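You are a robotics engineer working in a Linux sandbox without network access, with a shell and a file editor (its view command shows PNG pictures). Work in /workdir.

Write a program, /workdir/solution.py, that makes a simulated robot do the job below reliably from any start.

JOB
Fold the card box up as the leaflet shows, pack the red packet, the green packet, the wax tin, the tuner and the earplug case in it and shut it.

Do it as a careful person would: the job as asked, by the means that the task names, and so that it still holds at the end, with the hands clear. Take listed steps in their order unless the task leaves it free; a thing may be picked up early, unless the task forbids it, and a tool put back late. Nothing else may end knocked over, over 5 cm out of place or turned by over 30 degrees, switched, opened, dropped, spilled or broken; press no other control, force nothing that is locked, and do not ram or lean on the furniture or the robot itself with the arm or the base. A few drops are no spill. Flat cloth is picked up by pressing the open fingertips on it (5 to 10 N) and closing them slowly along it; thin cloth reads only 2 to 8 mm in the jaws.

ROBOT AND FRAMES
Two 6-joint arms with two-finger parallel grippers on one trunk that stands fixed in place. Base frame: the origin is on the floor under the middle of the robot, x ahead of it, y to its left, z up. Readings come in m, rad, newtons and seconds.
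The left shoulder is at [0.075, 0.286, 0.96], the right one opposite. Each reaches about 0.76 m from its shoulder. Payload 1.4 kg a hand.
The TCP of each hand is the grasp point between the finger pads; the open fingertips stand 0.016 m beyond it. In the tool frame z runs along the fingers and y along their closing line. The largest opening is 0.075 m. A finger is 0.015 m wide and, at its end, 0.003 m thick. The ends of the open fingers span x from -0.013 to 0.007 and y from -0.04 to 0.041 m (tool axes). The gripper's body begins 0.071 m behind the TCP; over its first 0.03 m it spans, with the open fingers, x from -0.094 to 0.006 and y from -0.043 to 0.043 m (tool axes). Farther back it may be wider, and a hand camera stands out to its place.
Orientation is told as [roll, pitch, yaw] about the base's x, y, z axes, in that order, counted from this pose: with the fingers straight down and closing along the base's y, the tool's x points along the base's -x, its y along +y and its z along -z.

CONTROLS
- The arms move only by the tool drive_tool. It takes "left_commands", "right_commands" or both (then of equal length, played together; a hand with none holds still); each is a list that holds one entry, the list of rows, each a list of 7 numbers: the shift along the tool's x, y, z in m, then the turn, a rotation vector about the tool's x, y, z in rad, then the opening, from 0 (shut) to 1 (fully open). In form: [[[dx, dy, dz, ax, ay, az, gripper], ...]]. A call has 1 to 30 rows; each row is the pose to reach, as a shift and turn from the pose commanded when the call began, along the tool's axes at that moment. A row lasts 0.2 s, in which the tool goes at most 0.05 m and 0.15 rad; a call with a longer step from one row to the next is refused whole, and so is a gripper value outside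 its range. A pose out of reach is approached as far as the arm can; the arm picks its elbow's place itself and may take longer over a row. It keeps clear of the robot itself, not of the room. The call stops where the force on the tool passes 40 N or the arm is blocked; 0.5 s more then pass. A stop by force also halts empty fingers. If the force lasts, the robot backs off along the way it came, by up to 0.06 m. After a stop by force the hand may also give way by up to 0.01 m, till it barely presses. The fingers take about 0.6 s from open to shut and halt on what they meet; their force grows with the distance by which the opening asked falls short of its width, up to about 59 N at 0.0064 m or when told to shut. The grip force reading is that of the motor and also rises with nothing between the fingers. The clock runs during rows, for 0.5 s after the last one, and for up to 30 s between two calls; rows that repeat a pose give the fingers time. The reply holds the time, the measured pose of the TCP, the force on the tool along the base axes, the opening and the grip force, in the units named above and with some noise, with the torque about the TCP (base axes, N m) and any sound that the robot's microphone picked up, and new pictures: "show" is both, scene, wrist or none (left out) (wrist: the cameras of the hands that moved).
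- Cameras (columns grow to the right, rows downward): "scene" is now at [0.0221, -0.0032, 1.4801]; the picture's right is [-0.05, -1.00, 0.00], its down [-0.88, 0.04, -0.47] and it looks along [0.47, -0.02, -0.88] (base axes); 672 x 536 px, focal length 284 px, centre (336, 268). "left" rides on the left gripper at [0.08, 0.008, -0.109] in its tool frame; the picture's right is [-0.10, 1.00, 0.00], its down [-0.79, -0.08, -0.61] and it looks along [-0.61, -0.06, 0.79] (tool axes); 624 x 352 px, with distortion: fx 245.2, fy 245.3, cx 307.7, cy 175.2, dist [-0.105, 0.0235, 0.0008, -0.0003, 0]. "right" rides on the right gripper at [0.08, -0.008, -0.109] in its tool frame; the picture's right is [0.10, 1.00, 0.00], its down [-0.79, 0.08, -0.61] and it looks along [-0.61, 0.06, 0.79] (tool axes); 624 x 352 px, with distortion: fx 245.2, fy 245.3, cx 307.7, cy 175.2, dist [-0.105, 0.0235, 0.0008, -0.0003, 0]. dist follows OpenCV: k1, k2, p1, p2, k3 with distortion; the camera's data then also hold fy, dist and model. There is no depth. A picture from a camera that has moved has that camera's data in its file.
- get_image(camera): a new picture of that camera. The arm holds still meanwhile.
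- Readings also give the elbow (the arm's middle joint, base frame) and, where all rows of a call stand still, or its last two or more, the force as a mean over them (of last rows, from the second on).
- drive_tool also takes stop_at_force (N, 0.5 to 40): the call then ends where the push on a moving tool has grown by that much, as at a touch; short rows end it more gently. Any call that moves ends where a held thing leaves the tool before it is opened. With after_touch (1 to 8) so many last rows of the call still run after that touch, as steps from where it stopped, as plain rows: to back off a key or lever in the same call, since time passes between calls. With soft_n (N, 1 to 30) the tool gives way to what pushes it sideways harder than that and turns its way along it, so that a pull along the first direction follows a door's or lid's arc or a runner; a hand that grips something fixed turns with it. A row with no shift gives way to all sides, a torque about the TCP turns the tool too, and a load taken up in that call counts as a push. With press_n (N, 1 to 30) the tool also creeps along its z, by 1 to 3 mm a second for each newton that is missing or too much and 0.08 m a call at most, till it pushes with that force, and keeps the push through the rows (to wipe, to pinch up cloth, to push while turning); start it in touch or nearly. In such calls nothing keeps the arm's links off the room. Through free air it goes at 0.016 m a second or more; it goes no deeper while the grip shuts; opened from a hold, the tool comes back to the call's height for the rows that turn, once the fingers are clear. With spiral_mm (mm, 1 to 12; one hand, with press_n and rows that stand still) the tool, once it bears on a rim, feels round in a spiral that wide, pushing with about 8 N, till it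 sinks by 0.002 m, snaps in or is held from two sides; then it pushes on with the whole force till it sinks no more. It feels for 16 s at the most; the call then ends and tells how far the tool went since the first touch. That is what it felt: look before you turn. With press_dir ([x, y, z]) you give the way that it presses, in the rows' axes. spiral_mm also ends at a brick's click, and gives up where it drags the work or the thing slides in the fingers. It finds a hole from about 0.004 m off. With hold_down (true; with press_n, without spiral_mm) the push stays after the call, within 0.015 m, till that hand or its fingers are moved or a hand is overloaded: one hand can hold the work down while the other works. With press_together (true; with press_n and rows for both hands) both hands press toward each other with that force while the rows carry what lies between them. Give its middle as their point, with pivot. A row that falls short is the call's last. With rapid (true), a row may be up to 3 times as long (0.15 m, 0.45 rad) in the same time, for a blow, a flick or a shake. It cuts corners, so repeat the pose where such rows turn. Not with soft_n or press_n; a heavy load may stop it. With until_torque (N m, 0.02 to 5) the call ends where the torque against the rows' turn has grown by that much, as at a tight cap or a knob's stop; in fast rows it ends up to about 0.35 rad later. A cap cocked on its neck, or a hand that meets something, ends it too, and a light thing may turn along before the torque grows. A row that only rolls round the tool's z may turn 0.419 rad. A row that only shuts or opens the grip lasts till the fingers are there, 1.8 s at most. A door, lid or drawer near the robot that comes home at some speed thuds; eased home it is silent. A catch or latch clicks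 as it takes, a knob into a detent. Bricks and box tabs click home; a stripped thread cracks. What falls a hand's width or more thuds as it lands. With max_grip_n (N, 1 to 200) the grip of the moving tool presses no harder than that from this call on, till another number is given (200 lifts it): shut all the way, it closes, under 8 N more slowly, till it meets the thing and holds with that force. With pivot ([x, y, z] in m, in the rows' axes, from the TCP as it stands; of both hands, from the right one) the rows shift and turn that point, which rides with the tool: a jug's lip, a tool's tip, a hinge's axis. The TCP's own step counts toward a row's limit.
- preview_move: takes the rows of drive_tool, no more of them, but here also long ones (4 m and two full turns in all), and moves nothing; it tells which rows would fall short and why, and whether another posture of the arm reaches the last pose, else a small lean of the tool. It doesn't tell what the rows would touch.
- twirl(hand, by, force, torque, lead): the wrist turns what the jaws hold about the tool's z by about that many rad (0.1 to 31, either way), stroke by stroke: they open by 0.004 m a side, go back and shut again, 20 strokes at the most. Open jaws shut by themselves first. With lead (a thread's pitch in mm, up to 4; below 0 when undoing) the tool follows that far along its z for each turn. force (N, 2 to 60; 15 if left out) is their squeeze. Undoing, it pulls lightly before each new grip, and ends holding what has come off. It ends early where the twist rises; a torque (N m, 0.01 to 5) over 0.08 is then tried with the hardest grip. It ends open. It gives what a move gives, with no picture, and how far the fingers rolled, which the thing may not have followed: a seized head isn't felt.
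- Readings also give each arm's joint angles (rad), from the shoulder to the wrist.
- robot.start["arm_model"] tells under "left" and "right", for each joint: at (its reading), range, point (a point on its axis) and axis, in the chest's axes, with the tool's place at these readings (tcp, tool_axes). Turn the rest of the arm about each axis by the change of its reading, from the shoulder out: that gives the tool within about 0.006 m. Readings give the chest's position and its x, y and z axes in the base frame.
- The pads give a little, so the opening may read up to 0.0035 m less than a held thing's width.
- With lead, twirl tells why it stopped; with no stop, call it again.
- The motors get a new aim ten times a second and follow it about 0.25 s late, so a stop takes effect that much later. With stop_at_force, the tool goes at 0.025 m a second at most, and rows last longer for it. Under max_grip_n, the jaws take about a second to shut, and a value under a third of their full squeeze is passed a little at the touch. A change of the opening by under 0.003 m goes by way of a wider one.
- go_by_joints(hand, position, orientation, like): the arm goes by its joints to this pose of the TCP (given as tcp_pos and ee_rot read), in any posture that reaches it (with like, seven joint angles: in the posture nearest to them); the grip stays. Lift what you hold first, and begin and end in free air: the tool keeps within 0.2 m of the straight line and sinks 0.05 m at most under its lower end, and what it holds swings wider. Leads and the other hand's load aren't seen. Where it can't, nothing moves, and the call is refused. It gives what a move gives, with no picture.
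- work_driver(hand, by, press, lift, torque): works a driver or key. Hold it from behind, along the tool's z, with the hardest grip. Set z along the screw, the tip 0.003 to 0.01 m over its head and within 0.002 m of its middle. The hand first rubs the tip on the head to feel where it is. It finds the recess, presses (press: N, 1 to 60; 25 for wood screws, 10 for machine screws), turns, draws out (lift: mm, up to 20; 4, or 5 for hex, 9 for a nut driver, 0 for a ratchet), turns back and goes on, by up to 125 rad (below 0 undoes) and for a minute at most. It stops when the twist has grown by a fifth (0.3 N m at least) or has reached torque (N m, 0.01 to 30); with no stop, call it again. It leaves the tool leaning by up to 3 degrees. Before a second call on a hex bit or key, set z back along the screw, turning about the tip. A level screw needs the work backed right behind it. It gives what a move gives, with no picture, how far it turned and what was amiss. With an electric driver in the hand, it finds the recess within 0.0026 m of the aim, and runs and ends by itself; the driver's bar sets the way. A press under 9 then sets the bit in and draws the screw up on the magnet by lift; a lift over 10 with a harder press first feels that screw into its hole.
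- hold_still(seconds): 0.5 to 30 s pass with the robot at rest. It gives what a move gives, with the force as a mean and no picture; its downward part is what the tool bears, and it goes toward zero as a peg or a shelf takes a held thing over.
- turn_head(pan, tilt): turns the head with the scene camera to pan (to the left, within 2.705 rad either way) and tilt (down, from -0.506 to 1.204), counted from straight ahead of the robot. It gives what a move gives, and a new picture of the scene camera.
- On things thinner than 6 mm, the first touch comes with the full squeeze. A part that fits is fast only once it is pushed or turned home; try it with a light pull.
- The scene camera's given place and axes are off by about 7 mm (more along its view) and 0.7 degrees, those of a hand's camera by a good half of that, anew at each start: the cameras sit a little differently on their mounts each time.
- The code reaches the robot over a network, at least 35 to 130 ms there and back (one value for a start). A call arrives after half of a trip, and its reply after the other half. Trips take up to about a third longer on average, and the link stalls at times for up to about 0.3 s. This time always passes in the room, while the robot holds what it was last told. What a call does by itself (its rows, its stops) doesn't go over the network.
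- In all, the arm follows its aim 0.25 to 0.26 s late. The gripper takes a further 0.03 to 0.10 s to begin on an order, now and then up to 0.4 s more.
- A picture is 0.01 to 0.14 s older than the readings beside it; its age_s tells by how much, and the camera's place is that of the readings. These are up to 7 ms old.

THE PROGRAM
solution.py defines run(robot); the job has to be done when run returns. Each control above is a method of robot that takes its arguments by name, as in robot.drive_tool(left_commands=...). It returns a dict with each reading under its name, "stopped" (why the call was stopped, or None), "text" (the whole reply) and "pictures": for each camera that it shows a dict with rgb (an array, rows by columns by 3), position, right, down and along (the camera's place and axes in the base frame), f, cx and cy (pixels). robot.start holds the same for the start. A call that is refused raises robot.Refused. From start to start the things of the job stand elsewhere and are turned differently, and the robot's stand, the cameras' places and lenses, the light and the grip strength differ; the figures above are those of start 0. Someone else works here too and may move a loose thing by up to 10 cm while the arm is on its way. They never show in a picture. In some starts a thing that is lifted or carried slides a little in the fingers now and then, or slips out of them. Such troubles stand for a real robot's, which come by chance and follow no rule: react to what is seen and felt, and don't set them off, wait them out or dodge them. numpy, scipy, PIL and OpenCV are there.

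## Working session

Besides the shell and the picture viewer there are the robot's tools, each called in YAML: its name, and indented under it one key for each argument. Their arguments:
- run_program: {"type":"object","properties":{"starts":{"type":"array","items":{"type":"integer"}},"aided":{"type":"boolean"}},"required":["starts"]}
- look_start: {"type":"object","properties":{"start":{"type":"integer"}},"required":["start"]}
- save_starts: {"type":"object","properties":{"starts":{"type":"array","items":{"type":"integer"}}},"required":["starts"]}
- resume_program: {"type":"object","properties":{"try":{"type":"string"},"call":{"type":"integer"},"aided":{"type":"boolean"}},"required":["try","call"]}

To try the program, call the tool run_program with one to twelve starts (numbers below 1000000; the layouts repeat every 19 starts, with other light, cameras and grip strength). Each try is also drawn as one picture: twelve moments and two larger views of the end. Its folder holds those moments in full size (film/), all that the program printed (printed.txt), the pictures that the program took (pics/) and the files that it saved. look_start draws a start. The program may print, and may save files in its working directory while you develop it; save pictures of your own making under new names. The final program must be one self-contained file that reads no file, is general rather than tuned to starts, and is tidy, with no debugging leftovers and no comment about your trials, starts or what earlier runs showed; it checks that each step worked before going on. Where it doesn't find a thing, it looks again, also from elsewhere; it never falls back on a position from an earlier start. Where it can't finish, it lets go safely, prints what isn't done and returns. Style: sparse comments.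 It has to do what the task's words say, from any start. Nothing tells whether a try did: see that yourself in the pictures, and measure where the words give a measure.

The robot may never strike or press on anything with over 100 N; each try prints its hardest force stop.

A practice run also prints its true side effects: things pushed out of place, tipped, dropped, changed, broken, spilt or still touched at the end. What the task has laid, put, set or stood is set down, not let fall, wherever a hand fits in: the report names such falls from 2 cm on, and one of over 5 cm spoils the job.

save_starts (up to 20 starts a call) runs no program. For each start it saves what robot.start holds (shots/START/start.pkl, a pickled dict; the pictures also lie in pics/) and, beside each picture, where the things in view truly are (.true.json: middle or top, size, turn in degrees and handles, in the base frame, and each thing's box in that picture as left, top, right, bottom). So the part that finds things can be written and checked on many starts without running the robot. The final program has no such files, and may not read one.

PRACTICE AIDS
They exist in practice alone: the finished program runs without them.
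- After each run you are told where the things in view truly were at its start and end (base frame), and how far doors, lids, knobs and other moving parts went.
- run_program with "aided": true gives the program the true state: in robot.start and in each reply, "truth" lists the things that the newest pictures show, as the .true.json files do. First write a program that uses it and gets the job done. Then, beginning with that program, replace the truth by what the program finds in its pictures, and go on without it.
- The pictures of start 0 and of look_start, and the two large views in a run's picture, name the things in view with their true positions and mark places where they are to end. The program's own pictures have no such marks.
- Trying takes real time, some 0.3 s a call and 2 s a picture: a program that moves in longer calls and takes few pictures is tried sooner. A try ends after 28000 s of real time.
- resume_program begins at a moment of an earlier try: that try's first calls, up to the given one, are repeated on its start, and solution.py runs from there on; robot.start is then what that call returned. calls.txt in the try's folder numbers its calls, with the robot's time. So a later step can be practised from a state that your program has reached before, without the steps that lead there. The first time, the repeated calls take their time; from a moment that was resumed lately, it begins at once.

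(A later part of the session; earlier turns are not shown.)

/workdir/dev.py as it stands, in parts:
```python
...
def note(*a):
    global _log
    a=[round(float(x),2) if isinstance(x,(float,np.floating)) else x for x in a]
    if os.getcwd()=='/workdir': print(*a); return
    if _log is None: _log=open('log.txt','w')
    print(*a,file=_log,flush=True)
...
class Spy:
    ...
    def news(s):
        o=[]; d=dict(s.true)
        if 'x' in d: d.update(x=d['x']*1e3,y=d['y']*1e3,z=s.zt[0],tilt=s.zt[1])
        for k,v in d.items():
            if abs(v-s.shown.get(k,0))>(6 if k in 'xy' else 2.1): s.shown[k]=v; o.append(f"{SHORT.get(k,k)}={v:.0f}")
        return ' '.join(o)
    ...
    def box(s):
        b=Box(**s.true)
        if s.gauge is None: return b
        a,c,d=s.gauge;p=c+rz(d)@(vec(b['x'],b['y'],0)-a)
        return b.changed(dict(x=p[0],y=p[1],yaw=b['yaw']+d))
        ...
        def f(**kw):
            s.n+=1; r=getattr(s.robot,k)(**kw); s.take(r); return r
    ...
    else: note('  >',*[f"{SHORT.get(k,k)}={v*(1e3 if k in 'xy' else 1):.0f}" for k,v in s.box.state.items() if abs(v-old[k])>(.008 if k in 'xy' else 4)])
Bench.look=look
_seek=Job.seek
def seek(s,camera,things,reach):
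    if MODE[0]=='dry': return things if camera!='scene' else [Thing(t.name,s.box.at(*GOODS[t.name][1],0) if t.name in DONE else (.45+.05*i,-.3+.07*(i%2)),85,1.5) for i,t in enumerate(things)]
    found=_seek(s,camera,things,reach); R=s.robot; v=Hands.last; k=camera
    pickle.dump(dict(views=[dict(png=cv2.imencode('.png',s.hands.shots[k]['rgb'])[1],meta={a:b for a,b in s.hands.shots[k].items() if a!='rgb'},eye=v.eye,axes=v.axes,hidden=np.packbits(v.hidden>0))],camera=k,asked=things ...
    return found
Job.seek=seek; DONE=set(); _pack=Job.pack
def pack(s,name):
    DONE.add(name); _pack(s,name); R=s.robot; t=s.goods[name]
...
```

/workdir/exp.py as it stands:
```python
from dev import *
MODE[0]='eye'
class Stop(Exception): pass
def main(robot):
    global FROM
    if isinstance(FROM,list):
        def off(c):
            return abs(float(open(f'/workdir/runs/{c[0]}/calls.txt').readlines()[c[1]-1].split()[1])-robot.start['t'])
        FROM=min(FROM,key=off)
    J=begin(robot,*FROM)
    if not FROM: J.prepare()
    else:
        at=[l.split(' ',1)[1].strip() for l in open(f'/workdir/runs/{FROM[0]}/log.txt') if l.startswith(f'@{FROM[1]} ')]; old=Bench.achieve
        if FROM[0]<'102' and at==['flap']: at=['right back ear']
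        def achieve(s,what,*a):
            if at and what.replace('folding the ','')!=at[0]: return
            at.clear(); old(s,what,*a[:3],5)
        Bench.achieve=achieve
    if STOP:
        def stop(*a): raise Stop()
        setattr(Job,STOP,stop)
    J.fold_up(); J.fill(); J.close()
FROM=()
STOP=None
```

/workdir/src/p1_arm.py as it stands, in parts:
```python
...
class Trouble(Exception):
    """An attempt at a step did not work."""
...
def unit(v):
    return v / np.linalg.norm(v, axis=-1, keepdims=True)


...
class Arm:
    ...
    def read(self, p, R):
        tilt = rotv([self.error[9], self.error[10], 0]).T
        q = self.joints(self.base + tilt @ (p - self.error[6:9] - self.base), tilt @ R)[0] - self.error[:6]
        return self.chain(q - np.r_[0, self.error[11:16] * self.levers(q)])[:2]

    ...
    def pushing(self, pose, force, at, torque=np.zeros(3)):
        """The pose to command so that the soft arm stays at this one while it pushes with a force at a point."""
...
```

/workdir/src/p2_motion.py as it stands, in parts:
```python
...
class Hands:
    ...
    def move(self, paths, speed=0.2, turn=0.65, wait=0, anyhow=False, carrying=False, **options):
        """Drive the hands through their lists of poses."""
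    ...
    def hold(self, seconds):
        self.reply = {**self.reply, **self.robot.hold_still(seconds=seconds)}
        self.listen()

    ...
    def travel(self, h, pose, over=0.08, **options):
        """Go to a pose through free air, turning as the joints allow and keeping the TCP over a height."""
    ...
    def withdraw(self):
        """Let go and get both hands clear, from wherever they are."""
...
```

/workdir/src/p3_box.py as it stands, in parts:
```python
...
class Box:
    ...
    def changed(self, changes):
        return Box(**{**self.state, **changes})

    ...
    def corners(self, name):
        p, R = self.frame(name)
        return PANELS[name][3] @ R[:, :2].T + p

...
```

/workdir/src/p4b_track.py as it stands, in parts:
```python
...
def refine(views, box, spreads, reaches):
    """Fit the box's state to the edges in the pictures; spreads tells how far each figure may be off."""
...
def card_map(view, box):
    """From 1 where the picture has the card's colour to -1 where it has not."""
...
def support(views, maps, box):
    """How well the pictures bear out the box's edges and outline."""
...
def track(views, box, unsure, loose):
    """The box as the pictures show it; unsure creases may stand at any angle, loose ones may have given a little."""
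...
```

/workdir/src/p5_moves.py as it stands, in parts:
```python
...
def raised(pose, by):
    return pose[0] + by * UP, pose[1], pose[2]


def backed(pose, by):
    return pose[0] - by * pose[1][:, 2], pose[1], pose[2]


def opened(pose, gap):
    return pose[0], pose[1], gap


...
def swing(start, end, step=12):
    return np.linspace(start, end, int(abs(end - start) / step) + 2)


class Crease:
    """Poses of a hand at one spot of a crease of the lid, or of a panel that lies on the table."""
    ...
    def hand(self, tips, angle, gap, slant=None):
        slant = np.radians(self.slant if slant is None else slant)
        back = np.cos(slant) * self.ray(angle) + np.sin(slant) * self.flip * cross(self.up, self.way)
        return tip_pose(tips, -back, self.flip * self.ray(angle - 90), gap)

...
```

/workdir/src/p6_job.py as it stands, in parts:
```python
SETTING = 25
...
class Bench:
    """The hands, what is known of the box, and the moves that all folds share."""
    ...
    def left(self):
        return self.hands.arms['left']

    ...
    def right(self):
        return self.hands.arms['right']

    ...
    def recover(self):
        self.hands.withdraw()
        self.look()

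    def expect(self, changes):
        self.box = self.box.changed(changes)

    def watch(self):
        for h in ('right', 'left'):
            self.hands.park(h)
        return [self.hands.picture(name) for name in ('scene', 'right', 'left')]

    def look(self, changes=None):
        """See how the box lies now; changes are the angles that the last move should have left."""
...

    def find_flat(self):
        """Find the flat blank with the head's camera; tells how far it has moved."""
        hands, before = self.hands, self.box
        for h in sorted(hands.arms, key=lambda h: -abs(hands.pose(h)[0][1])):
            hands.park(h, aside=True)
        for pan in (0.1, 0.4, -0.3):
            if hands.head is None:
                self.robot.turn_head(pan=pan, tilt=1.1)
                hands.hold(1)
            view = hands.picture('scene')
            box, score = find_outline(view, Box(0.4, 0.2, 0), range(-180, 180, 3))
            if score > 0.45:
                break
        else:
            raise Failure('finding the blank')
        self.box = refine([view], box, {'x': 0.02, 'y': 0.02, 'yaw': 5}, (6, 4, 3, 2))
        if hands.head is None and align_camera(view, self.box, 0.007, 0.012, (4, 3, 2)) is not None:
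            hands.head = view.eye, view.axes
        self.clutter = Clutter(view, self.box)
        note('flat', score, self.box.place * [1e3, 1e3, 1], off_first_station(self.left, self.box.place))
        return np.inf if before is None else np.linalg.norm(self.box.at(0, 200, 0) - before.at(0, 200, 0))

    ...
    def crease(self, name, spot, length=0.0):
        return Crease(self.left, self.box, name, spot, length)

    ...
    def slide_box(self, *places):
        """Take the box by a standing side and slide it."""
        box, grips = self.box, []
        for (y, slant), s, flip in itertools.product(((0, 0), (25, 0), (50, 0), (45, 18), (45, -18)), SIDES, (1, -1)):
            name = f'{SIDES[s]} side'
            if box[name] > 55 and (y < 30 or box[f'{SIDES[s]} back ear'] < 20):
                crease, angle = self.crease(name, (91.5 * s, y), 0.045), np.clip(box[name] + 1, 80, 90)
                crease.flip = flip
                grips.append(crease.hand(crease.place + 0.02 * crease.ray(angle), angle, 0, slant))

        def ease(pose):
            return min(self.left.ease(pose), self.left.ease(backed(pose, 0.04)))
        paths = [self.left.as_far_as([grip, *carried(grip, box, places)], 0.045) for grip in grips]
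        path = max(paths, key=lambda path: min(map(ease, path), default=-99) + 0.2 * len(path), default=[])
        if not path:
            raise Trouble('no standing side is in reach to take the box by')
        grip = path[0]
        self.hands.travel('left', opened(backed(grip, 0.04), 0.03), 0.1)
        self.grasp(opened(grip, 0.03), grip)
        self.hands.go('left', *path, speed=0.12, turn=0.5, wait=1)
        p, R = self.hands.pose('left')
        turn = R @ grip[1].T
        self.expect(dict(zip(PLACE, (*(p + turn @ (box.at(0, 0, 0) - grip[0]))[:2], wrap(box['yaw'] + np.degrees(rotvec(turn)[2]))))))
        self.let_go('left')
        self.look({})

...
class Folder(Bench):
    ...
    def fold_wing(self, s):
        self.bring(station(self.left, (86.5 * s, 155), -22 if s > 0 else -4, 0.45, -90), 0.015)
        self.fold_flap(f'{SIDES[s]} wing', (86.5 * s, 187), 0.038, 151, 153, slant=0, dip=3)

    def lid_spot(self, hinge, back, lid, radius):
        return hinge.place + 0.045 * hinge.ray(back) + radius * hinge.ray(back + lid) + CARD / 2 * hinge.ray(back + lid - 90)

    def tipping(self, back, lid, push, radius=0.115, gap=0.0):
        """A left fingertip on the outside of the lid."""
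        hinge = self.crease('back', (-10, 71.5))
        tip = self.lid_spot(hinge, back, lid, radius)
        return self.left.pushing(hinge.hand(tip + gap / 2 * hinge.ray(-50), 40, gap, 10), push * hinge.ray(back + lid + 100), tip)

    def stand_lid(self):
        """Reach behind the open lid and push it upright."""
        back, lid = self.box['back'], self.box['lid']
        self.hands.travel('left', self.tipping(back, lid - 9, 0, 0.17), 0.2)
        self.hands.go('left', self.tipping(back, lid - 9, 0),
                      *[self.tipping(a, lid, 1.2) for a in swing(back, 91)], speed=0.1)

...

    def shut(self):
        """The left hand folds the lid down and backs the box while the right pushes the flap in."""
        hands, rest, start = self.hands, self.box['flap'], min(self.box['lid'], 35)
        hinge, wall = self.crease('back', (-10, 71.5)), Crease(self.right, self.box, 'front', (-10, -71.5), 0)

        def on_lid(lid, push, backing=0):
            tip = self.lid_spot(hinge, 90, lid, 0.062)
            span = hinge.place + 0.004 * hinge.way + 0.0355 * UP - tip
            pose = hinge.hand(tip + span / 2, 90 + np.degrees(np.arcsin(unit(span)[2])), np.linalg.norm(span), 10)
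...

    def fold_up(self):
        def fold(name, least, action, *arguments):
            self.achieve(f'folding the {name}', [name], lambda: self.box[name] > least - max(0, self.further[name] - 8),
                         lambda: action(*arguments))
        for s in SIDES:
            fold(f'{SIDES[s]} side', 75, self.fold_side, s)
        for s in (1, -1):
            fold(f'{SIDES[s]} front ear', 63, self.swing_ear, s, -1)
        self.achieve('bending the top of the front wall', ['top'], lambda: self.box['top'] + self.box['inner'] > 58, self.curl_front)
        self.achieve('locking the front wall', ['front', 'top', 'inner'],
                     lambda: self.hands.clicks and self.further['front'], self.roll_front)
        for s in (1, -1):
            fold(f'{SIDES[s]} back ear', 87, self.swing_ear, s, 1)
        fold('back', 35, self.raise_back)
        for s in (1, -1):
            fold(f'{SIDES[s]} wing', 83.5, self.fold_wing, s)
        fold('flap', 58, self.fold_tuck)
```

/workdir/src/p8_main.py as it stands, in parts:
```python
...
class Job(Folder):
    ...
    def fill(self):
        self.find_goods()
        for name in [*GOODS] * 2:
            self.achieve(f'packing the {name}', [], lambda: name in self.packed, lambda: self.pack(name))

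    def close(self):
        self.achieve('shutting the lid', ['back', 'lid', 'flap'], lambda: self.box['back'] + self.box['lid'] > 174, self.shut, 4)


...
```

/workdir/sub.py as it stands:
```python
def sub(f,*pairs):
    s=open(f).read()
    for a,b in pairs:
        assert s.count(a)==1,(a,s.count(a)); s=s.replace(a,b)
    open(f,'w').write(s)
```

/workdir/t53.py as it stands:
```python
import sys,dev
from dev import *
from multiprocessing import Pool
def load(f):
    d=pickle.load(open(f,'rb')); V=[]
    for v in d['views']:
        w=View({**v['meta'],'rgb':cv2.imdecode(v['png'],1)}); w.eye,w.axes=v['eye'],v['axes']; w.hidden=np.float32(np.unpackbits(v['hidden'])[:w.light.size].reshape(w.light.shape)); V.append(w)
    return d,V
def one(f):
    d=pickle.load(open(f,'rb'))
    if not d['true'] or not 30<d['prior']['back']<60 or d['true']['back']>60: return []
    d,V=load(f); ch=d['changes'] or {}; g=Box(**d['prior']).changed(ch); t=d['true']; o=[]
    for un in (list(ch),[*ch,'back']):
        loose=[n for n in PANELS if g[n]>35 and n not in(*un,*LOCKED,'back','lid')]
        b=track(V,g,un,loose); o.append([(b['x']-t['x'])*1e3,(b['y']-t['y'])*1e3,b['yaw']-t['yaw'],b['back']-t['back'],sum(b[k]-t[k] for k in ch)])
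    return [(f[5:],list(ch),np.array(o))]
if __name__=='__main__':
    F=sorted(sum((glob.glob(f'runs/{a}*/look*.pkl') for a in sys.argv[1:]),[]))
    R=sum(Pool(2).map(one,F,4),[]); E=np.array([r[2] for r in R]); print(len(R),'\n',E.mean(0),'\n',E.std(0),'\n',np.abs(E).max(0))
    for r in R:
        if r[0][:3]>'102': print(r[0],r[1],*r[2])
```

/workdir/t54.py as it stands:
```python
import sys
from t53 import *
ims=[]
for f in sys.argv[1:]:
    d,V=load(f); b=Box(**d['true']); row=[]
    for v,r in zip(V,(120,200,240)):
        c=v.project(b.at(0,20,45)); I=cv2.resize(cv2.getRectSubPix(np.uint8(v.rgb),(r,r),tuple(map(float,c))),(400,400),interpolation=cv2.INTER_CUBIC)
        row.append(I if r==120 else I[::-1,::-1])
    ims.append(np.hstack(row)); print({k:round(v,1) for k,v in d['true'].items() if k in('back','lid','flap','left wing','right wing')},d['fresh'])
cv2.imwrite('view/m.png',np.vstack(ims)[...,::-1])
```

```bash
cd /workdir; cat src/p4_vision.py | sed -n 1,140p
```

```text
class View:
    """A picture with its camera."""

    def __init__(self, picture):
        self.eye = vec(*picture['position'])
        self.axes = Rotation.from_matrix(np.c_[picture['right'], picture['down'], picture['along']]).as_matrix()
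        self.focal = vec(picture['f'], picture.get('fy', picture['f']))
        self.centre = vec(picture['cx'], picture['cy'])
        self.lens = picture.get('dist', np.zeros(5))
        self.rgb = cv2.GaussianBlur(picture['rgb'].astype(np.float32), (0, 0), 0.6)
        self.light = self.rgb.sum(2)
        self.brown = (self.rgb[..., 0] - self.rgb[..., 2]) / (self.light + 30)
        self.hidden = np.zeros_like(self.light)

    def project(self, points, nudge=np.zeros(6)):
        local = (points - self.eye - nudge[:3]) @ (rotv(nudge[3:]) @ self.axes)
        depth = np.maximum(local[..., 2], 0.01)
        x, y = local[..., 0] / depth, local[..., 1] / depth
        k1, k2, p1, p2 = self.lens[:4]
        r2 = x * x + y * y
        gain = 1 + k1 * r2 + k2 * r2 * r2
        return self.centre + self.focal * np.stack([x * gain + 2 * p1 * x * y + p2 * (r2 + 2 * x * x),
                                                    y * gain + p1 * (r2 + 2 * y * y) + 2 * p2 * x * y], -1)

    def shift(self, nudge):
        self.eye, self.axes = self.eye + nudge[:3], rotv(nudge[3:]) @ self.axes

    def sees(self, pixels):
        inside = (pixels > 3).all(-1) & (pixels < vec(*self.light.shape[::-1]) - 4).all(-1)
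        return inside & (sample(self.hidden, pixels) < 0.01)

    def hide(self, spheres):
        for *centre, radius in spheres:
            depth = (centre - self.eye) @ self.axes[:, 2]
            if depth > 0.1:
                cv2.circle(self.hidden, np.int32(self.project(vec(*centre)).clip(-9999, 9999)), int(self.focal[0] * (radius + 0.012) / depth), 1, -1)

    def shade(self):
        return np.dstack([np.log(self.light + 20), 4 * self.brown])

    def ridges(self):
        return edge_field(self.shade)

    def plan(self, image, low, high, step, z):
        """The picture laid on a level plane; rows run along x and columns along y."""
        x, y = np.meshgrid(np.arange(low[0], high[0], step), np.arange(low[1], high[1], step), indexing='ij')
        return sample(image, self.project(np.stack([x, y, np.full_like(x, z)], -1)))


def sample(image, pixels):
    grid = np.clip(pixels, -9, 9999).astype(np.float32).reshape(len(pixels), -1, 2)
    found = cv2.remap(image, grid[..., 0], grid[..., 1], cv2.INTER_LINEAR, borderMode=cv2.BORDER_REPLICATE)
    return found.reshape(pixels.shape[:-1] + image.shape[2:])


def edge_field(shade):
    """For each pixel, how surely it lies on an edge, as a vector at twice that edge's angle."""
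    shade = shade - 0.8 * cv2.GaussianBlur(shade, (0, 0), 4)
    u, v = (cv2.Sobel(shade, -1, *order, scale=1 / 8) for order in ((1, 0), (0, 1)))
    strongest = cv2.dilate((u * u + v * v).sum(2), np.ones((5, 5))) + 0.018 ** 2
    return np.dstack([(u * u - v * v).sum(2), (2 * u * v).sum(2)]) / strongest[..., None]


def find_outline(view, box, turns, pull=0.0):
    """Match the box's outline on the whole table, with a pull toward its last place; gives the box and a score."""
    step, low, half = 0.005, vec(-0.1, -0.5), 64
    brown = view.plan(view.brown, low, (1.0, 0.9), step, TABLE)
    table, card = np.percentile(brown[80:150, 70:190], (20, 90))
    mask = np.clip((brown - table) / (card - table), 0, 1).astype(np.float32)
    mask[view.plan(view.hidden, low, (1.0, 0.9), step, TABLE) > 0] = 0.5
    places = low + (np.moveaxis(np.indices(np.subtract(mask.shape, 2 * half)), 0, -1) + half) * step
    handicap, best = pull * np.linalg.norm(places - box.place[:2], axis=2), (-np.inf, None)
    for turn in turns:
        turned, shape = box.changed({'yaw': box['yaw'] + turn}), np.zeros((2 * half + 1, 2 * half + 1), np.float32)
        for name in PANELS:
            rays = turned.corners(name) - view.eye
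            corners = (view.eye + rays * (TABLE - view.eye[2]) / rays[:, 2:])[:, :2] - box.place[:2]
            cv2.fillPoly(shape, [np.int32(np.round((corners / step + half)[:, ::-1] * 16))], 1, shift=4)
        ring = cv2.dilate(shape, np.ones((7, 7))) - shape
        _, score, _, (j, i) = cv2.minMaxLoc(cv2.matchTemplate(mask, shape / shape.sum() - ring / ring.sum(), cv2.TM_CCORR) - handicap)
        if score > best[0]:
            best = score, turned.changed(dict(zip('xy', places[i, j])))
    return best[::-1]


def edges_in(view, box):
    """The box's edges that a camera sees, with their pixels, outward normals and lengths in the picture."""
    points, out, along, crease, outline, panel = box.edges(view.eye)
    pixels = view.project(points)
    run = view.project(points + 0.001 * along) - pixels
    normal = unit(run[:, ::-1] * [1, -1] + 1e-9)
    normal *= np.sign(((view.project(points + 0.001 * out) - pixels) * normal).sum(1))[:, None]
    return points, outline, crease, panel, pixels, normal, np.linalg.norm(run, axis=1)


def match_edges(view, box, reach):
    """Seek the box's edges and creases in the picture, within reach pixels of where they should be."""
    points, outline, crease, panel, pixels, normal, _ = edges_in(view, box)
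    lines = pixels[:, None] + normal[:, None] * np.arange(-reach - 2, reach + 2.1, 0.25)[None, :, None]
    light = np.log(sample(view.light, lines) + 1)
    fall = -gaussian_filter1d(sample(view.brown, lines), 4, order=1, mode='nearest') / 0.004
    dip = gaussian_filter1d(light, 8, order=2, mode='nearest', truncate=8) / 0.00025
    change = np.hypot(gaussian_filter1d(light, 3, order=1, mode='nearest') / 0.008, fall)
    flat = points[:, 2] < TABLE + 1.5 * CARD
    flat &= ~crease | (np.abs([box[name] for name in PANELS])[panel] < 30)
    score = np.where(flat[:, None], np.where(crease[:, None], dip, fall), change)[:, 8:-8]
    best, each = score.argmax(1), np.arange(len(score))
    found = lines[each, best + 8]
    good = (score[each, best] > 1) & (best > 0) & (best < score.shape[1] - 1) & view.sees(found) & view.sees(pixels)
    good &= np.where(crease, flat & (reach <= 10), outline | (reach <= 4))
    return points[good], found[good], normal[good], panel[good]


def align_camera(view, box, shift, turn, reaches):
    """Correct the camera by the flat blank; returns the covariance of its pose, or None."""
    for reach in reaches:
        points, found, normal, _ = match_edges(view, box, reach)
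        if len(points) < 60:
            return None
        fit = least_squares(lambda n: np.r_[((view.project(points, n) - found) * normal).sum(1), n[:3] / shift, n[3:] / turn],
                            np.zeros(6), loss='cauchy', f_scale=reach / 6, x_scale=0.02)
        view.shift(fit.x)
    if np.median(np.abs(fit.fun)) > 0.5 or len(points) < 150:
        return None
    return np.linalg.inv(fit.jac.T @ fit.jac)


def swing_camera(view, box):
    """Turn a badly known camera roughly onto the blank."""
    points, out, _, _, keep, _ = box.edges(view.eye)
    inner, outer = (points - 0.01 * out)[keep], (points + 0.01 * out)[keep]

    def contrast(nudge):
        a, b = view.project(inner, nudge), view.project(outer, nudge)
        return ((sample(view.brown, a) - sample(view.brown, b)) * (view.sees(a) & view.sees(b))).sum()
    turns = np.radians(np.arange(-12, 12.1, 1.5))
```

```bash
cd /workdir; cat > t56.py <<'E'
from t53 import *
G=[{'back':88,'lid':92,'flap':87},{'back':86,'lid':80,'flap':55},{'back':52,'lid':52,'flap':62}]
def one(f):
    d=pickle.load(open(f,'rb'))
    if not d['changes'] or d['changes'].get('lid',0)<80: return []
    d,V=load(f); o=[]; B=[]
    for ch in G:
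        g=Box(**d['prior']).changed(ch)
        B.append(track(V,g,[],[])); B.append(refine(V,B[-1],{'x':.01,'y':.01,'yaw':3,'back':3,'lid':3,'flap':5},(6,4,3,2)))
    maps=[card_map(v,B[0]) for v in V[:2]]
    S=np.array([support(V,maps,b) for b in B]); t=d['true']
    return [f"{f[5:-4]} {t and [round(t[k]) for k in('back','lid','flap')]} {S[0]:.0f} {(S[1:]-S[0]).round()} {[[round(b[k]) for k in('back','lid','flap')] for b in B[1::2]]}"]
if __name__=='__main__':
    F=sorted(sum((glob.glob(f'runs/{a}*/look*.pkl') for a in sys.argv[1:]),[]))
    print('\n'.join(sum(Pool(2).map(one,F,4),[])))
E
time python t56.py 098 102 104; python t54.py runs/104_start413/look591.pkl runs/104_start413/look616.pkl $(ls runs/104_start411/look*.pkl | tail -1)
```

```text
104_start401/look604 [87, 94, 85] 518 [   6.  -23.  -41. -260. -282.] [[91, 93, 87], [79, 81, 72], [51, 50, 59]]
104_start405/look609 [87, 95, 85] 587 [   5.  -80.  -64. -331. -336.] [[91, 93, 87], [81, 76, 64], [54, 50, 54]]
104_start406/look581 [87, 95, 85] 576 [   7.  -77.  -95. -334. -330.] [[90, 93, 87], [80, 78, 64], [51, 51, 62]]
104_start411/look552 [87, 95, 84] 551 [   2.  -37.  -37. -322. -343.] [[91, 92, 87], [80, 78, 66], [51, 51, 62]]
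104_start413/look591 [52, 52, 61] 401 [  3. -51. -31. 388. 393.] [[86, 91, 87], [82, 78, 59], [50, 54, 63]]
104_start413/look616 [86, 81, 52] 532 [  12.   39.   45. -329. -330.] [[85, 89, 87], [85, 82, 53], [53, 51, 57]]
104_start413/look641 [86, 81, 49] 515 [   7.   27.   40. -330. -329.] [[86, 90, 87], [87, 81, 51], [53, 51, 56]]
104_start415/look569 [87, 94, 86] 672 [   7.  -66.  -89. -317. -317.] [[91, 93, 86], [79, 78, 65], [51, 51, 61]]
{'back': 52.2, 'lid': 51.7, 'flap': 61.4, 'right wing': 87.9, 'left wing': 88.2} ['front', 'top', 'inner', 'back', 'left back ear', 'left wing', 'lid', 'flap']
{'back': 85.9, 'lid': 81.2, 'flap': 51.7, 'right wing': 87.8, 'left wing': 87.8} ['front', 'top', 'inner', 'back', 'right back ear', 'left side', 'left back ear', 'left wing', 'lid', 'flap', 'right wing']
{'back': 87.4, 'lid': 95.3, 'flap': 84.2, 'right wing': 88.8, 'left wing': 88.4} ['front', 'top', 'inner', 'right side', 'right back ear', 'back', 'left side', 'left back ear', 'left wing', 'lid', 'flap']
real	0m4.221s
user	0m6.341s
sys	0m0.395s
```

View /workdir/view/m.png

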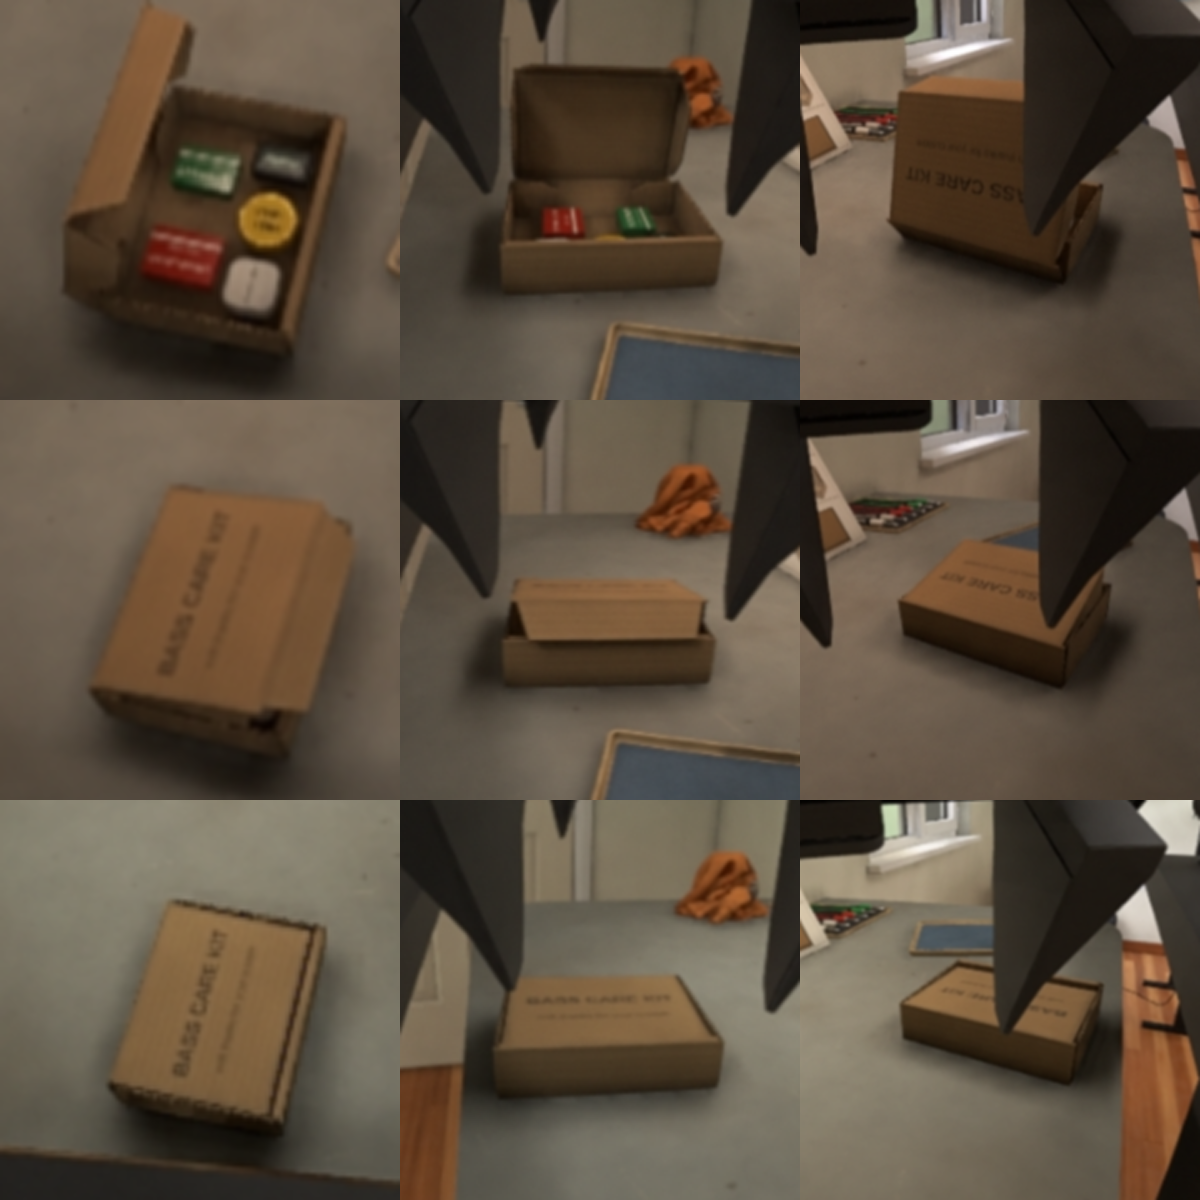

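```bash
cd /workdir; python t56.py 08 09 10 | awk '{print}' | cut -c1-120 | tail -52 | head -44
```

```text
080_start3/look623 [87, 95, 85] 624 [   3.  -83.  -67. -377. -361.] [[90, 93, 87], [80, 78, 64], [51, 51, 61]]
080_start4/look659 [87, 95, 84] 644 [  11.  -62.  -11. -342. -336.] [[91, 92, 86], [85, 81, 63], [50, 51, 62]]
080_start7/look627 [87, 95, 85] 577 [   2.  -56.  -42. -359. -355.] [[90, 93, 87], [78, 78, 70], [51, 51, 61]]
083_start20/look645 [87, 95, 85] 542 [   3.  -61.  -52. -332. -333.] [[90, 93, 87], [80, 76, 65], [51, 51, 62]]
083_start24/look613 [87, 94, 86] 538 [   3.  -46.  -38. -354. -349.] [[90, 92, 86], [79, 77, 67], [55, 49, 51]]
083_start25/look714 [87, 95, 84] 585 [   7.  -19.  -39. -326. -324.] [[91, 92, 87], [80, 78, 62], [52, 49, 55]]
083_start31/look625 [87, 95, 85] 571 [   4.  -35.  -55. -330. -337.] [[91, 93, 87], [80, 77, 64], [51, 51, 61]]
083_start32/look640 [87, 95, 85] 600 [  -0.  -35.  -20. -331. -329.] [[91, 93, 87], [85, 85, 71], [50, 51, 61]]
083_start34/look660 [87, 95, 85] 587 [   3.  -53.  -63. -295. -300.] [[91, 92, 87], [80, 77, 63], [55, 51, 57]]
083_start36/look640 [87, 94, 86] 662 [   8.  -44.  -66. -347. -326.] [[91, 92, 87], [80, 80, 66], [50, 51, 62]]
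088_start40/look681 [87, 95, 84] 561 [  -2.  -39.  -61. -241. -256.] [[89, 91, 87], [79, 78, 65], [50, 50, 61]]
088_start41/look641 [87, 95, 85] 538 [   3.  -53.  -69. -349. -330.] [[90, 93, 87], [80, 78, 62], [52, 50, 56]]
088_start42/look628 [87, 95, 84] 568 [   7.  -31.  -47. -337. -329.] [[91, 92, 87], [79, 78, 67], [50, 51, 62]]
088_start47/look654 [87, 94, 85] 626 [   6.  -55.  -48. -349. -344.] [[91, 92, 87], [77, 79, 73], [51, 50, 58]]
088_start48/look791 [87, 94, 86] 638 [  -6.  -81.  -86. -380. -365.] [[87, 88, 87], [80, 78, 65], [51, 52, 62]]
088_start49/look637 [87, 94, 85] 660 [   5.  -50.   -9. -430. -405.] [[91, 93, 87], [85, 82, 71], [52, 49, 55]]
088_start52/look704 [87, 95, 85] 629 [  17.  -52.  -68. -348. -347.] [[90, 91, 87], [80, 77, 59], [54, 49, 55]]
088_start54/look677 [87, 95, 85] 648 [  27.  -23.  -42. -297. -302.] [[91, 93, 86], [80, 77, 63], [53, 52, 62]]
088_start56/look667 [87, 94, 85] 619 [  12.  -39.  -61. -334. -312.] [[92, 92, 87], [80, 78, 64], [53, 53, 62]]
097_start59/look800 [87, 95, 85] 908 [   2.  -93.  -56. -429. -398.] [[89, 93, 87], [84, 85, 68], [53, 55, 65]]
097_start62/look590 [87, 95, 85] 615 [  10.  -40.  -65. -375. -374.] [[91, 92, 87], [81, 77, 64], [54, 49, 53]]
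097_start63/look639 [87, 95, 85] 550 [   3. -100.  -66. -318. -314.] [[90, 91, 87], [79, 78, 67], [52, 50, 59]]
097_start64/look630 [87, 95, 85] 599 [   5.  -83.  -83. -364. -376.] [[89, 92, 86], [80, 78, 62], [55, 49, 52]]
097_start65/look651 [87, 94, 86] 523 [   6.  -55.  -61. -322. -312.] [[89, 90, 87], [77, 78, 74], [52, 50, 57]]
097_start69/look612 [87, 95, 85] 630 [   1.  -55.  -68. -342. -355.] [[90, 92, 86], [80, 79, 66], [50, 51, 62]]
097_start70/look598 [87, 95, 84] 590 [   3.  -38.  -50. -318. -303.] [[90, 92, 87], [78, 78, 70], [52, 49, 55]]
097_start72/look628 [87, 94, 85] 496 [   5.  -59.  -70. -263. -252.] [[90, 93, 87], [79, 79, 67], [51, 51, 62]]
097_start74/look659 [87, 94, 85] 622 [   0.  -43.  -71. -330. -315.] [[90, 92, 86], [78, 79, 70], [50, 50, 60]]
097_start77/look611 [87, 95, 85] 633 [  11.  -62.  -80. -340. -333.] [[89, 93, 92], [77, 79, 73], [55, 51, 56]]
101_start204/look628 [87, 94, 85] 553 [   5.  -32.  -66. -316. -343.] [[91, 92, 87], [78, 78, 72], [51, 49, 56]]
101_start209/look635 [87, 94, 86] 556 [   1.  -49.  -64. -363. -347.] [[90, 92, 86], [78, 79, 75], [53, 49, 55]]
101_start21/look818 [87, 95, 85] 603 [   5.  -40.  -48. -298. -303.] [[91, 92, 87], [80, 77, 64], [51, 51, 61]]
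101_start210/look609 [87, 95, 85] 631 [   4.  -42.  -52. -349. -335.] [[90, 91, 86], [79, 79, 68], [52, 49, 55]]
101_start211/look676 [87, 95, 84] 531 [   6.  -26.  -49. -274. -292.] [[91, 93, 87], [78, 78, 71], [51, 52, 62]]
101_start212/look628 [87, 95, 84] 587 [   1.  -45.  -55. -351. -345.] [[90, 93, 86], [80, 78, 63], [51, 52, 62]]
101_start213/look662 [87, 95, 85] 558 [  -2.  -56.  -64. -292. -296.] [[91, 92, 87], [79, 78, 64], [51, 51, 61]]
101_start215/look637 [87, 95, 85] 564 [  -3.  -67.  -74. -312. -301.] [[89, 91, 86], [79, 78, 66], [54, 50, 55]]
101_start217/look640 [87, 95, 85] 551 [  -0.  -48.  -45. -312. -311.] [[89, 92, 86], [79, 79, 69], [51, 51, 62]]
104_start401/look604 [87, 94, 85] 518 [   6.  -23.  -41. -260. -282.] [[91, 93, 87], [79, 81, 72], [51, 50, 59]]
104_start405/look609 [87, 95, 85] 587 [   5.  -80.  -64. -331. -336.] [[91, 93, 87], [81, 76, 64], [54, 50, 54]]
104_start406/look581 [87, 95, 85] 576 [   7.  -77.  -95. -334. -330.] [[90, 93, 87], [80, 78, 64], [51, 51, 62]]
104_start411/look552 [87, 95, 84] 551 [   2.  -37.  -37. -322. -343.] [[91, 92, 87], [80, 78, 66], [51, 51, 62]]
104_start413/look591 [52, 52, 61] 401 [  3. -51. -31. 388. 393.] [[86, 91, 87], [82, 78, 59], [50, 54, 63]]
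104_start413/look616 [86, 81, 52] 532 [  12.   39.   45. -329. -330.] [[85, 89, 87], [85, 82, 53], [53, 51, 57]]
```

```bash
cd /workdir; cp -r src /tmp/src_pre12; cat > /tmp/e.py <<'E'
from sub import sub
s=open('src/p6_job.py').read()
a=s.index('    def shut(self):'); b=s.index('    def fold_up(self):')
new='''    def look_at_lid(self):
        self.box = track_lid(self.watch(), self.box)
        self.hands.headroom['left'] = self.box.height + 0.045

    def free_lid(self):
        """Lift a lid that has stuck with its flap outside, by a finger under that flap's edge."""
        wall = Crease(self.right, self.box, 'front', (0, -71.5), 0)
        edges = [self.box.changed({'back': self.box['back'] - by, 'lid': self.box['lid'] - by}).corners('flap')[1:3].mean(0)
                 for by in range(0, 21, 4)]
        path = [wall.hand(edge - 0.012 * wall.ray(42), 42, 0, 0) for edge in edges]
        below = raised(backed(path[0], 0.004), -0.014)
        self.hands.travel('right', backed(below, 0.04), 0.1)
        self.hands.go('right', below, *path, backed(path[-1], 0.05), speed=0.06)
        self.look_at_lid()

    def shut(self):
        """The left hand folds the lid down and backs the box while the right pushes the flap in."""
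        if self.box['back'] + self.box['lid'] > 150:
            return self.free_lid()
        hands, rest, start = self.hands, self.box['flap'], min(self.box['lid'], 55)
        hinge, wall = self.crease('back', (-10, 71.5)), Crease(self.right, self.box, 'front', (-10, -71.5), 0)

        def on_lid(lid, push, backing=0, clear=0.0):
            tip = self.lid_spot(hinge, 90, lid, 0.062 - clear)
            span = hinge.place + 0.004 * hinge.way + 0.0355 * UP - self.lid_spot(hinge, 90, lid, 0.062)
            pose = hinge.hand(tip + span / 2, 90 + np.degrees(np.arcsin(unit(span)[2])), np.linalg.norm(span), 10)
            return self.left.pushing(pose, push * hinge.ray(lid + 180) - backing * hinge.way, tip)

        def on_flap(lid, flap, push):
            total = 90 + lid + flap
            tip = hinge.place + 0.045 * UP + 0.133 * hinge.ray(90 + lid) + 0.023 * hinge.ray(total) + 0.003 * hinge.ray(total - 90)
            return self.right.pushing(wall.hand(tip, 42, 0, 0), push * hinge.ray(total + 90), tip)

        def short_of(lid):
            return hands.pose('left')[0][2] - on_lid(lid, 0)[0][2]
        stop, bent = wall.hand(wall.place + 0.034 * UP + 0.004 * wall.way, 42, 0, 0), max(start, 35)
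        hands.travel('right', backed(stop, 0.03), 0.1)
        hands.go('right', stop)
        self.stand_lid()
        spreading = [self.tipping(90, start + (bent - start) * t, 1 + 2.3 * t, 0.115 - 0.06 * t, 0.07 * t) for t in np.linspace(0, 1, 5)]
        hands.move({'left': [*spreading, *[on_lid(a, 3.3, clear=0.007) for a in swing(bent + 8, 63)], on_lid(63, 3)],
                    'right': [self.right.pushing(stop, -1.5 * wall.way, stop[0])]}, speed=0.08)
        note(' short', short_of(63) * 1e3)
        if short_of(63) > 0.007:
            raise Trouble('the lid does not come down')
        hands.go('right', backed(stop, 0.04), raised(backed(stop, 0.04), 0.05), on_flap(63, rest - 35, 0))
        hands.go('right', on_flap(63, rest - 5, 0))
        for flap in (85, 100, 118):
            push = max(0, flap - rest) / 9
            hands.move({'left': [on_lid(63, 3, 0.7 * push)], 'right': [on_flap(63, flap, push)]}, speed=0.06)
        note(' pushed', self.robot.news())
        for lid in (70, 79):
            hands.move({'left': [on_lid(lid, 6, 0.7 * push)], 'right': [on_flap(lid, 118, push)]}, speed=0.04)
        note(' short', short_of(79) * 1e3)
        if short_of(79) > 0.002:
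            hands.go('left', on_lid(79, 9, 0.7 * push), speed=0.04)
        hands.move({'left': [on_lid(80, 5)], 'right': [on_flap(79, 100, 0), backed(on_flap(77, 90, 0), 0.06)]}, speed=0.08)
        for push in range(4, 13, 2):
            hands.go('left', on_lid(90, push), speed=0.05, wait=5)
            if short_of(90) < 0.001:
                hands.hold(SETTING)
                break
        hands.go('left', on_lid(90, 0), backed(opened(on_lid(90, 0), OPENING), 0.12), speed=0.06)
        self.look_at_lid()

'''
open('src/p6_job.py','w').write(s[:a]+new+s[b:])
sub('src/p6_job.py',
("""        self.hands.withdraw()
        self.look()
""","""        self.hands.withdraw()
        if 'lid' in self.working:
            self.look_at_lid()
        else:
            self.look()
"""),
("""    def look_at_lid(self):
        self.box = track_lid(self.watch(), self.box)
        self.hands.headroom['left'] = self.box.height + 0.045

""",""),
("""    def find_flat(self):""","""    def look_at_lid(self):
        self.box = track_lid(self.watch(), self.box)
        self.hands.headroom['left'] = self.box.height + 0.045

    def find_flat(self):"""),
("""        tip = self.lid_spot(hinge, back, lid, radius)
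        return self.left.pushing(hinge.hand(tip + gap / 2 * hinge.ray(-50), 40, gap, 10), push * hinge.ray(back + lid + 100), tip)
""","""        tip, angle = self.lid_spot(hinge, back, lid, radius), max(40, back + lid - 85)
        pose = hinge.hand(tip + gap / 2 * hinge.ray(angle - 90), angle, gap, 10)
        return self.left.pushing(pose, push * hinge.ray(back + lid + 100), tip)
"""),
("np.clip(box[name] + 1, 80, 90)","np.clip(box[name] + 1, 80, 88.5)"),
("0.038, 151, 153, slant=0","0.038, 153, 155, slant=0"))
s=open('src/p4b_track.py').read()
s+='''

def track_lid(views, box):
    """The box with its lid shut, stuck ajar or sprung open, whichever the pictures bear out best."""
    spreads = {'x': 0.01, 'y': 0.01, 'yaw': 3, 'back': 3, 'lid': 3, 'flap': 5}
    guesses = [box.changed({'back': back, 'lid': lid, 'flap': flap})
               for back, lid, flap in [(88, 92, 87), (86, 80, 55), *[(50, lid, 63) for lid in range(0, 61, 10)]]]
    fits = [refine(views, track(views, guess, [], []), spreads, (6, 4, 3, 2)) for guess in guesses]
    maps = [card_map(view, fits[0]) for view in views[:2]]
    return max(fits, key=lambda fit: support(views, maps, fit))
'''
open('src/p4b_track.py','w').write(s)
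sub('dev.py',("Bench.look=look\n","""Bench.look=look
_lid=Bench.look_at_lid
def look_at_lid(s):
    LOOK[:]=[s.box.state,{'lid':92}]
    if MODE[0]=='dry':
        s.watch(); s.further['dry']+=1; s.expect(dict(zip(('back','lid','flap'),[(86,81,52),(52,52,61),(50,28,63),(88,92,87)][s.further['dry']-1]))); s.hands.headroom['left']=s.box.height+.045; return
    _lid(s); note('  >',s.robot.news(),'| seen',*[round(s.box[k]) for k in('back','lid','flap')],(s.box.place-s.robot.box().place)*[1e3,1e3,1] if s.robot.true else '')
Bench.look_at_lid=look_at_lid
"""))
sub('src/p8_main.py',("> 174, self.shut, 4)","> 174, self.shut, 7)"))
E
python /tmp/e.py 2>&1 || PYTHONPATH=. python /tmp/e.py; python -c "
from dev import *
print(PANELS['flap'][3]*1e3)"; time python sweep.py
```

```text
[[ 83.  249.5]
 [ 69.  287. ]
 [-69.  287. ]
 [-83.  249.5]]
11: ok 371
18: ok 371
3: ok 371
4: ok 371
7: OFF -13.   6. -10. raise_back:424 | ok 371
9: ok 371
1: ok 371
5: ok 371
6: ok 372
8: ok 371
12: ok 371
13: ok 371
15: ok 371
17: ok 370
0: ok 371
2: ok 373
10: ok 371
14: ok 371
16: ok 371
d-11: ROOM -0.003 left 3 roll_front:349 lift_flap:140 | unreachable (12 14 array(323.2 448.  785.3) array(-43.8  56.7  83.4  75.5  51.2 -57.1)) | TROUBLE the left hand cannot reach <lambda>:516 raise_back:443 stand_lid:417 | folding the back: the left hand cannot reach | DRY ERR fold_up:526 fold:515 achieve:38 Failure(folding the back)
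d-8: ok 371
d-6: ok 371
d6: ok 377
d8: ok 377
d11: ROOM -0.006 right 4 raise_back:433 pin:242 | ok 378
r-7: OFF -13.   6. -10. raise_back:424 | ok 371
r7: ok 371
l-4: ok 371
l4: ok 371
real	3m18.896s
user	5m50.781s
sys	0m0.526s
```

```bash
cd /workdir; grep -c "def track_lid" src/p4b_track.py; grep -c "def look_at_lid" src/p6_job.py dev.py; python - <<'E'
from sub import sub
sub('exp.py',("    J.fold_up(); J.fill()","    if FROM and FROM[1] in(591,616): J.look_at_lid()\n    J.fold_up(); J.fill()"),("FROM=()\n","FROM=[('104_start413',566),('104_start413',616)]\n"))
E
cat stub.py; cmp stub.py solution.py
```

```text
1
src/p6_job.py:1
dev.py:1
import sys, time
sys.path.insert(0,'/workdir')
import dev, exp
def run(robot):
    spy=dev.Spy(robot)
    try: exp.main(spy)
    except Exception as e: dev.note('ERR',dev.trace(e),repr(e))
    dev.note('END',spy.n,'calls',round(time.time()-dev.T0),'s wall',round(time.process_time()),'s cpu')
```

resume_program:
  try: "104_start413"
  call: 566
  aided: true

```text
start 413: the program ran to its end; ended at 1538 s after 22 calls; force stops 0; side effects: none; picture: runs/105_start413/film.png
truly, at the start (base frame, m): card box middle [0.35, 0.199, 0.721], turned -63.0 degrees; red packet middle [0.359, -0.051, 0.734], turned -24.0 degrees; card box inside top [0.352, 0.2, 0.723], turned -63.0 degrees; green packet middle [0.44, -0.087, 0.734], turned -24.0 degrees; wax tin middle [0.329, -0.114, 0.734], turned -24.0 degrees; tuner middle [0.411, -0.151, 0.734], turned -24.0 degrees; earplug case middle [0.343, -0.195, 0.734], turned -24.0 degrees; card box front wall middle [0.267, 0.156, 0.721], turned to -0.0 degrees (shut 90.0, open 0.0); card box right front ear middle [0.317, 0.054, 0.721], turned to -0.0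 degrees (shut 90.0, open 0.0); card box wall top middle [0.244, 0.144, 0.721], turned to -0.0 degrees (shut 90.0, open 0.0); card box right side middle [0.403, 0.098, 0.721], turned to 0.0 degrees (shut 90.0, open 0.0); card box inner wall middle [0.221, 0.132, 0.721], turned to 0.0 degrees (shut 90.0, open 0.0); card box left front ear middle [0.212, 0.256, 0.721], turned to -0.0 degrees (shut 90.0, open 0.0); card box back wall middle [0.434, 0.243, 0.721], turned to -0.0 degrees (shut 90.0, open 0.0); card box right back ear middle [0.486, 0.141, 0.721], turned to 0.0 degrees (shut 90.0, open 0.0); card box left side middle [0.298, 0.301, 0.721], turned to 0.0 degrees (shut 90.0, open 0.0)
truly, at the end (base frame, m): card box inside top [0.35, 0.134, 0.723], turned -6.0 degrees; goods tray middle [0.37, -0.132, 0.726], turned -24.0 degrees; card box wall top middle [0.343, 0.064, 0.766], turned to 91.9 degrees (shut 90.0, open 0.0); card box front wall middle [0.342, 0.061, 0.744], turned to 89.4 degrees (shut 90.0, open 0.0); card box back wall middle [0.357, 0.205, 0.744], turned to 87.4 degrees (shut 90.0, open 0.0); card box inner wall middle [0.343, 0.068, 0.744], turned to 87.2 degrees (shut 90.0, open 0.0); card box lid flap middle [0.343, 0.073, 0.742], turned to 84.2 degrees (shut 90.0, open 0.0); card box left lid wing middle [0.263, 0.146, 0.746], turned to 87.8 degrees (shut 90.0, open 0.0); card box lid middle [0.35, 0.139, 0.763], turned to 95.3 degrees (shut 90.0, open 0.0); card box left side middle [0.258, 0.142, 0.744], turned to 89.7 degrees (shut 90.0, open 0.0); card box right side middle [0.44, 0.123, 0.744], turned to 90.4 degrees (shut 90.0, open 0.0); orange t-shirt middle [0.648, 0.622, 0.755], its own corners (two of the hem, then the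 upper outer ends) [[0.653, 0.702, 0.722], [0.671, 0.627, 0.721], [0.55, 0.605, 0.721], [0.721, 0.682, 0.723]], the middle of its top edge [0.596, 0.53, 0.722], 17% lying open
truly, parts that move: card box front wall turns from 90 (shut) to 0 (open) degrees: -0 at the start, -0.2 to 93.7 on the way, 89.4 at the end; card box right front ear turns from 90 (shut) to 0 (open) degrees: -0 at the start, -5.9 to 124.1 on the way, 89.6 at the end; card box wall top turns from 90 (shut) to 0 (open) degrees: -0 at the start, -0 to 114.2 on the way, 91.9 at the end; card box right side turns from 90 (shut) to 0 (open) degrees: 0 at the start, -0.1 to 138.6 on the way, 90.4 at the end; card box inner wall turns from 90 (shut) to 0 (open) degrees: 0 at the start, 0 to 110.1 on the way, 87.2 at the end; card box left front ear turns from 90 (shut) to 0 (open) degrees: -0 at the start, -5.6 to 126.8 on the way, 89.6 at the end; card box back wall turns from 90 (shut) to 0 (open) degrees: -0 at the start, -1.9 to 90.7 on the way, 87.4 at the end; card box right back ear turns from 90 (shut) to 0 (open) degrees: 0 at the start, -6.2 to 150.2 on the way, 89.4 at the end
```

resume_program:
  try: "104_start413"
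  call: 616
  aided: true

```text
start 413: the program ran to its end; ended at 1738 s after 48 calls; force stops 0; side effects: none; picture: runs/106_start413/film.png
truly, at the start (base frame, m): card box middle [0.35, 0.199, 0.721], turned -63.0 degrees; red packet middle [0.359, -0.051, 0.734], turned -24.0 degrees; card box inside top [0.352, 0.2, 0.723], turned -63.0 degrees; green packet middle [0.44, -0.087, 0.734], turned -24.0 degrees; wax tin middle [0.329, -0.114, 0.734], turned -24.0 degrees; tuner middle [0.411, -0.151, 0.734], turned -24.0 degrees; earplug case middle [0.343, -0.195, 0.734], turned -24.0 degrees; card box front wall middle [0.267, 0.156, 0.721], turned to -0.0 degrees (shut 90.0, open 0.0); card box right front ear middle [0.317, 0.054, 0.721], turned to -0.0 degrees (shut 90.0, open 0.0); card box wall top middle [0.244, 0.144, 0.721], turned to -0.0 degrees (shut 90.0, open 0.0); card box right side middle [0.403, 0.098, 0.721], turned to 0.0 degrees (shut 90.0, open 0.0); card box inner wall middle [0.221, 0.132, 0.721], turned to 0.0 degrees (shut 90.0, open 0.0); card box left front ear middle [0.212, 0.256, 0.721], turned to -0.0 degrees (shut 90.0, open 0.0); card box back wall middle [0.434, 0.243, 0.721], turned to -0.0 degrees (shut 90.0, open 0.0); card box right back ear middle [0.486, 0.141, 0.721], turned to 0.0 degrees (shut 90.0, open 0.0); card box left side middle [0.298, 0.301, 0.721], turned to 0.0 degrees (shut 90.0, open 0.0)
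truly, at the end (base frame, m): card box inside top [0.368, 0.146, 0.723], turned -8.0 degrees; goods tray middle [0.37, -0.132, 0.726], turned -24.0 degrees; card box back wall middle [0.378, 0.216, 0.744], turned to 87.3 degrees (shut 90.0, open 0.0); card box wall top middle [0.358, 0.076, 0.766], turned to 92.4 degrees (shut 90.0, open 0.0); card box front wall middle [0.357, 0.073, 0.744], turned to 89.4 degrees (shut 90.0, open 0.0); card box inner wall middle [0.358, 0.08, 0.744], turned to 86.7 degrees (shut 90.0, open 0.0); card box lid flap middle [0.359, 0.084, 0.742], turned to 84.4 degrees (shut 90.0, open 0.0); card box left side middle [0.277, 0.157, 0.744], turned to 90.6 degrees (shut 90.0, open 0.0); card box lid middle [0.369, 0.151, 0.764], turned to 95.2 degrees (shut 90.0, open 0.0); card box right side middle [0.458, 0.13, 0.744], turned to 90.5 degrees (shut 90.0, open 0.0); orange t-shirt middle [0.648, 0.622, 0.755], its own corners (two of the hem, then the upper outer ends) [[0.653, 0.702, 0.722], [0.671, 0.627, 0.721], [0.55, 0.605, 0.721], [0.721, 0.682, 0.723]], the middle of its top edge [0.596, 0.53, 0.722], 17% lying open
truly, parts that move: card box front wall turns from 90 (shut) to 0 (open) degrees: -0 at the start, -0 to 89.7 on the way, 89.4 at the end; card box right front ear turns from 90 (shut) to 0 (open) degrees: -0 at the start, -0 to -0 on the way, -0 at the end; card box wall top turns from 90 (shut) to 0 (open) degrees: -0 at the start, -0 to 92.4 on the way, 92.4 at the end; card box right side turns from 90 (shut) to 0 (open) degrees: 0 at the start, 0 to 90.6 on the way, 90.5 at the end; card box inner wall turns from 90 (shut) to 0 (open) degrees: 0 at the start, 0 to 87.3 on the way, 86.7 at the end; card box left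 front ear turns from 90 (shut) to 0 (open) degrees: -0 at the start, -0 to -0 on the way, -0 at the end; card box back wall turns from 90 (shut) to 0 (open) degrees: -0 at the start, -0 to 90.8 on the way, 87.3 at the end; card box right back ear turns from 90 (shut) to 0 (open) degrees: 0 at the start, 0 to 96.7 on the way, 89.4 at the end
shutting the lid: the lid does not come down
```

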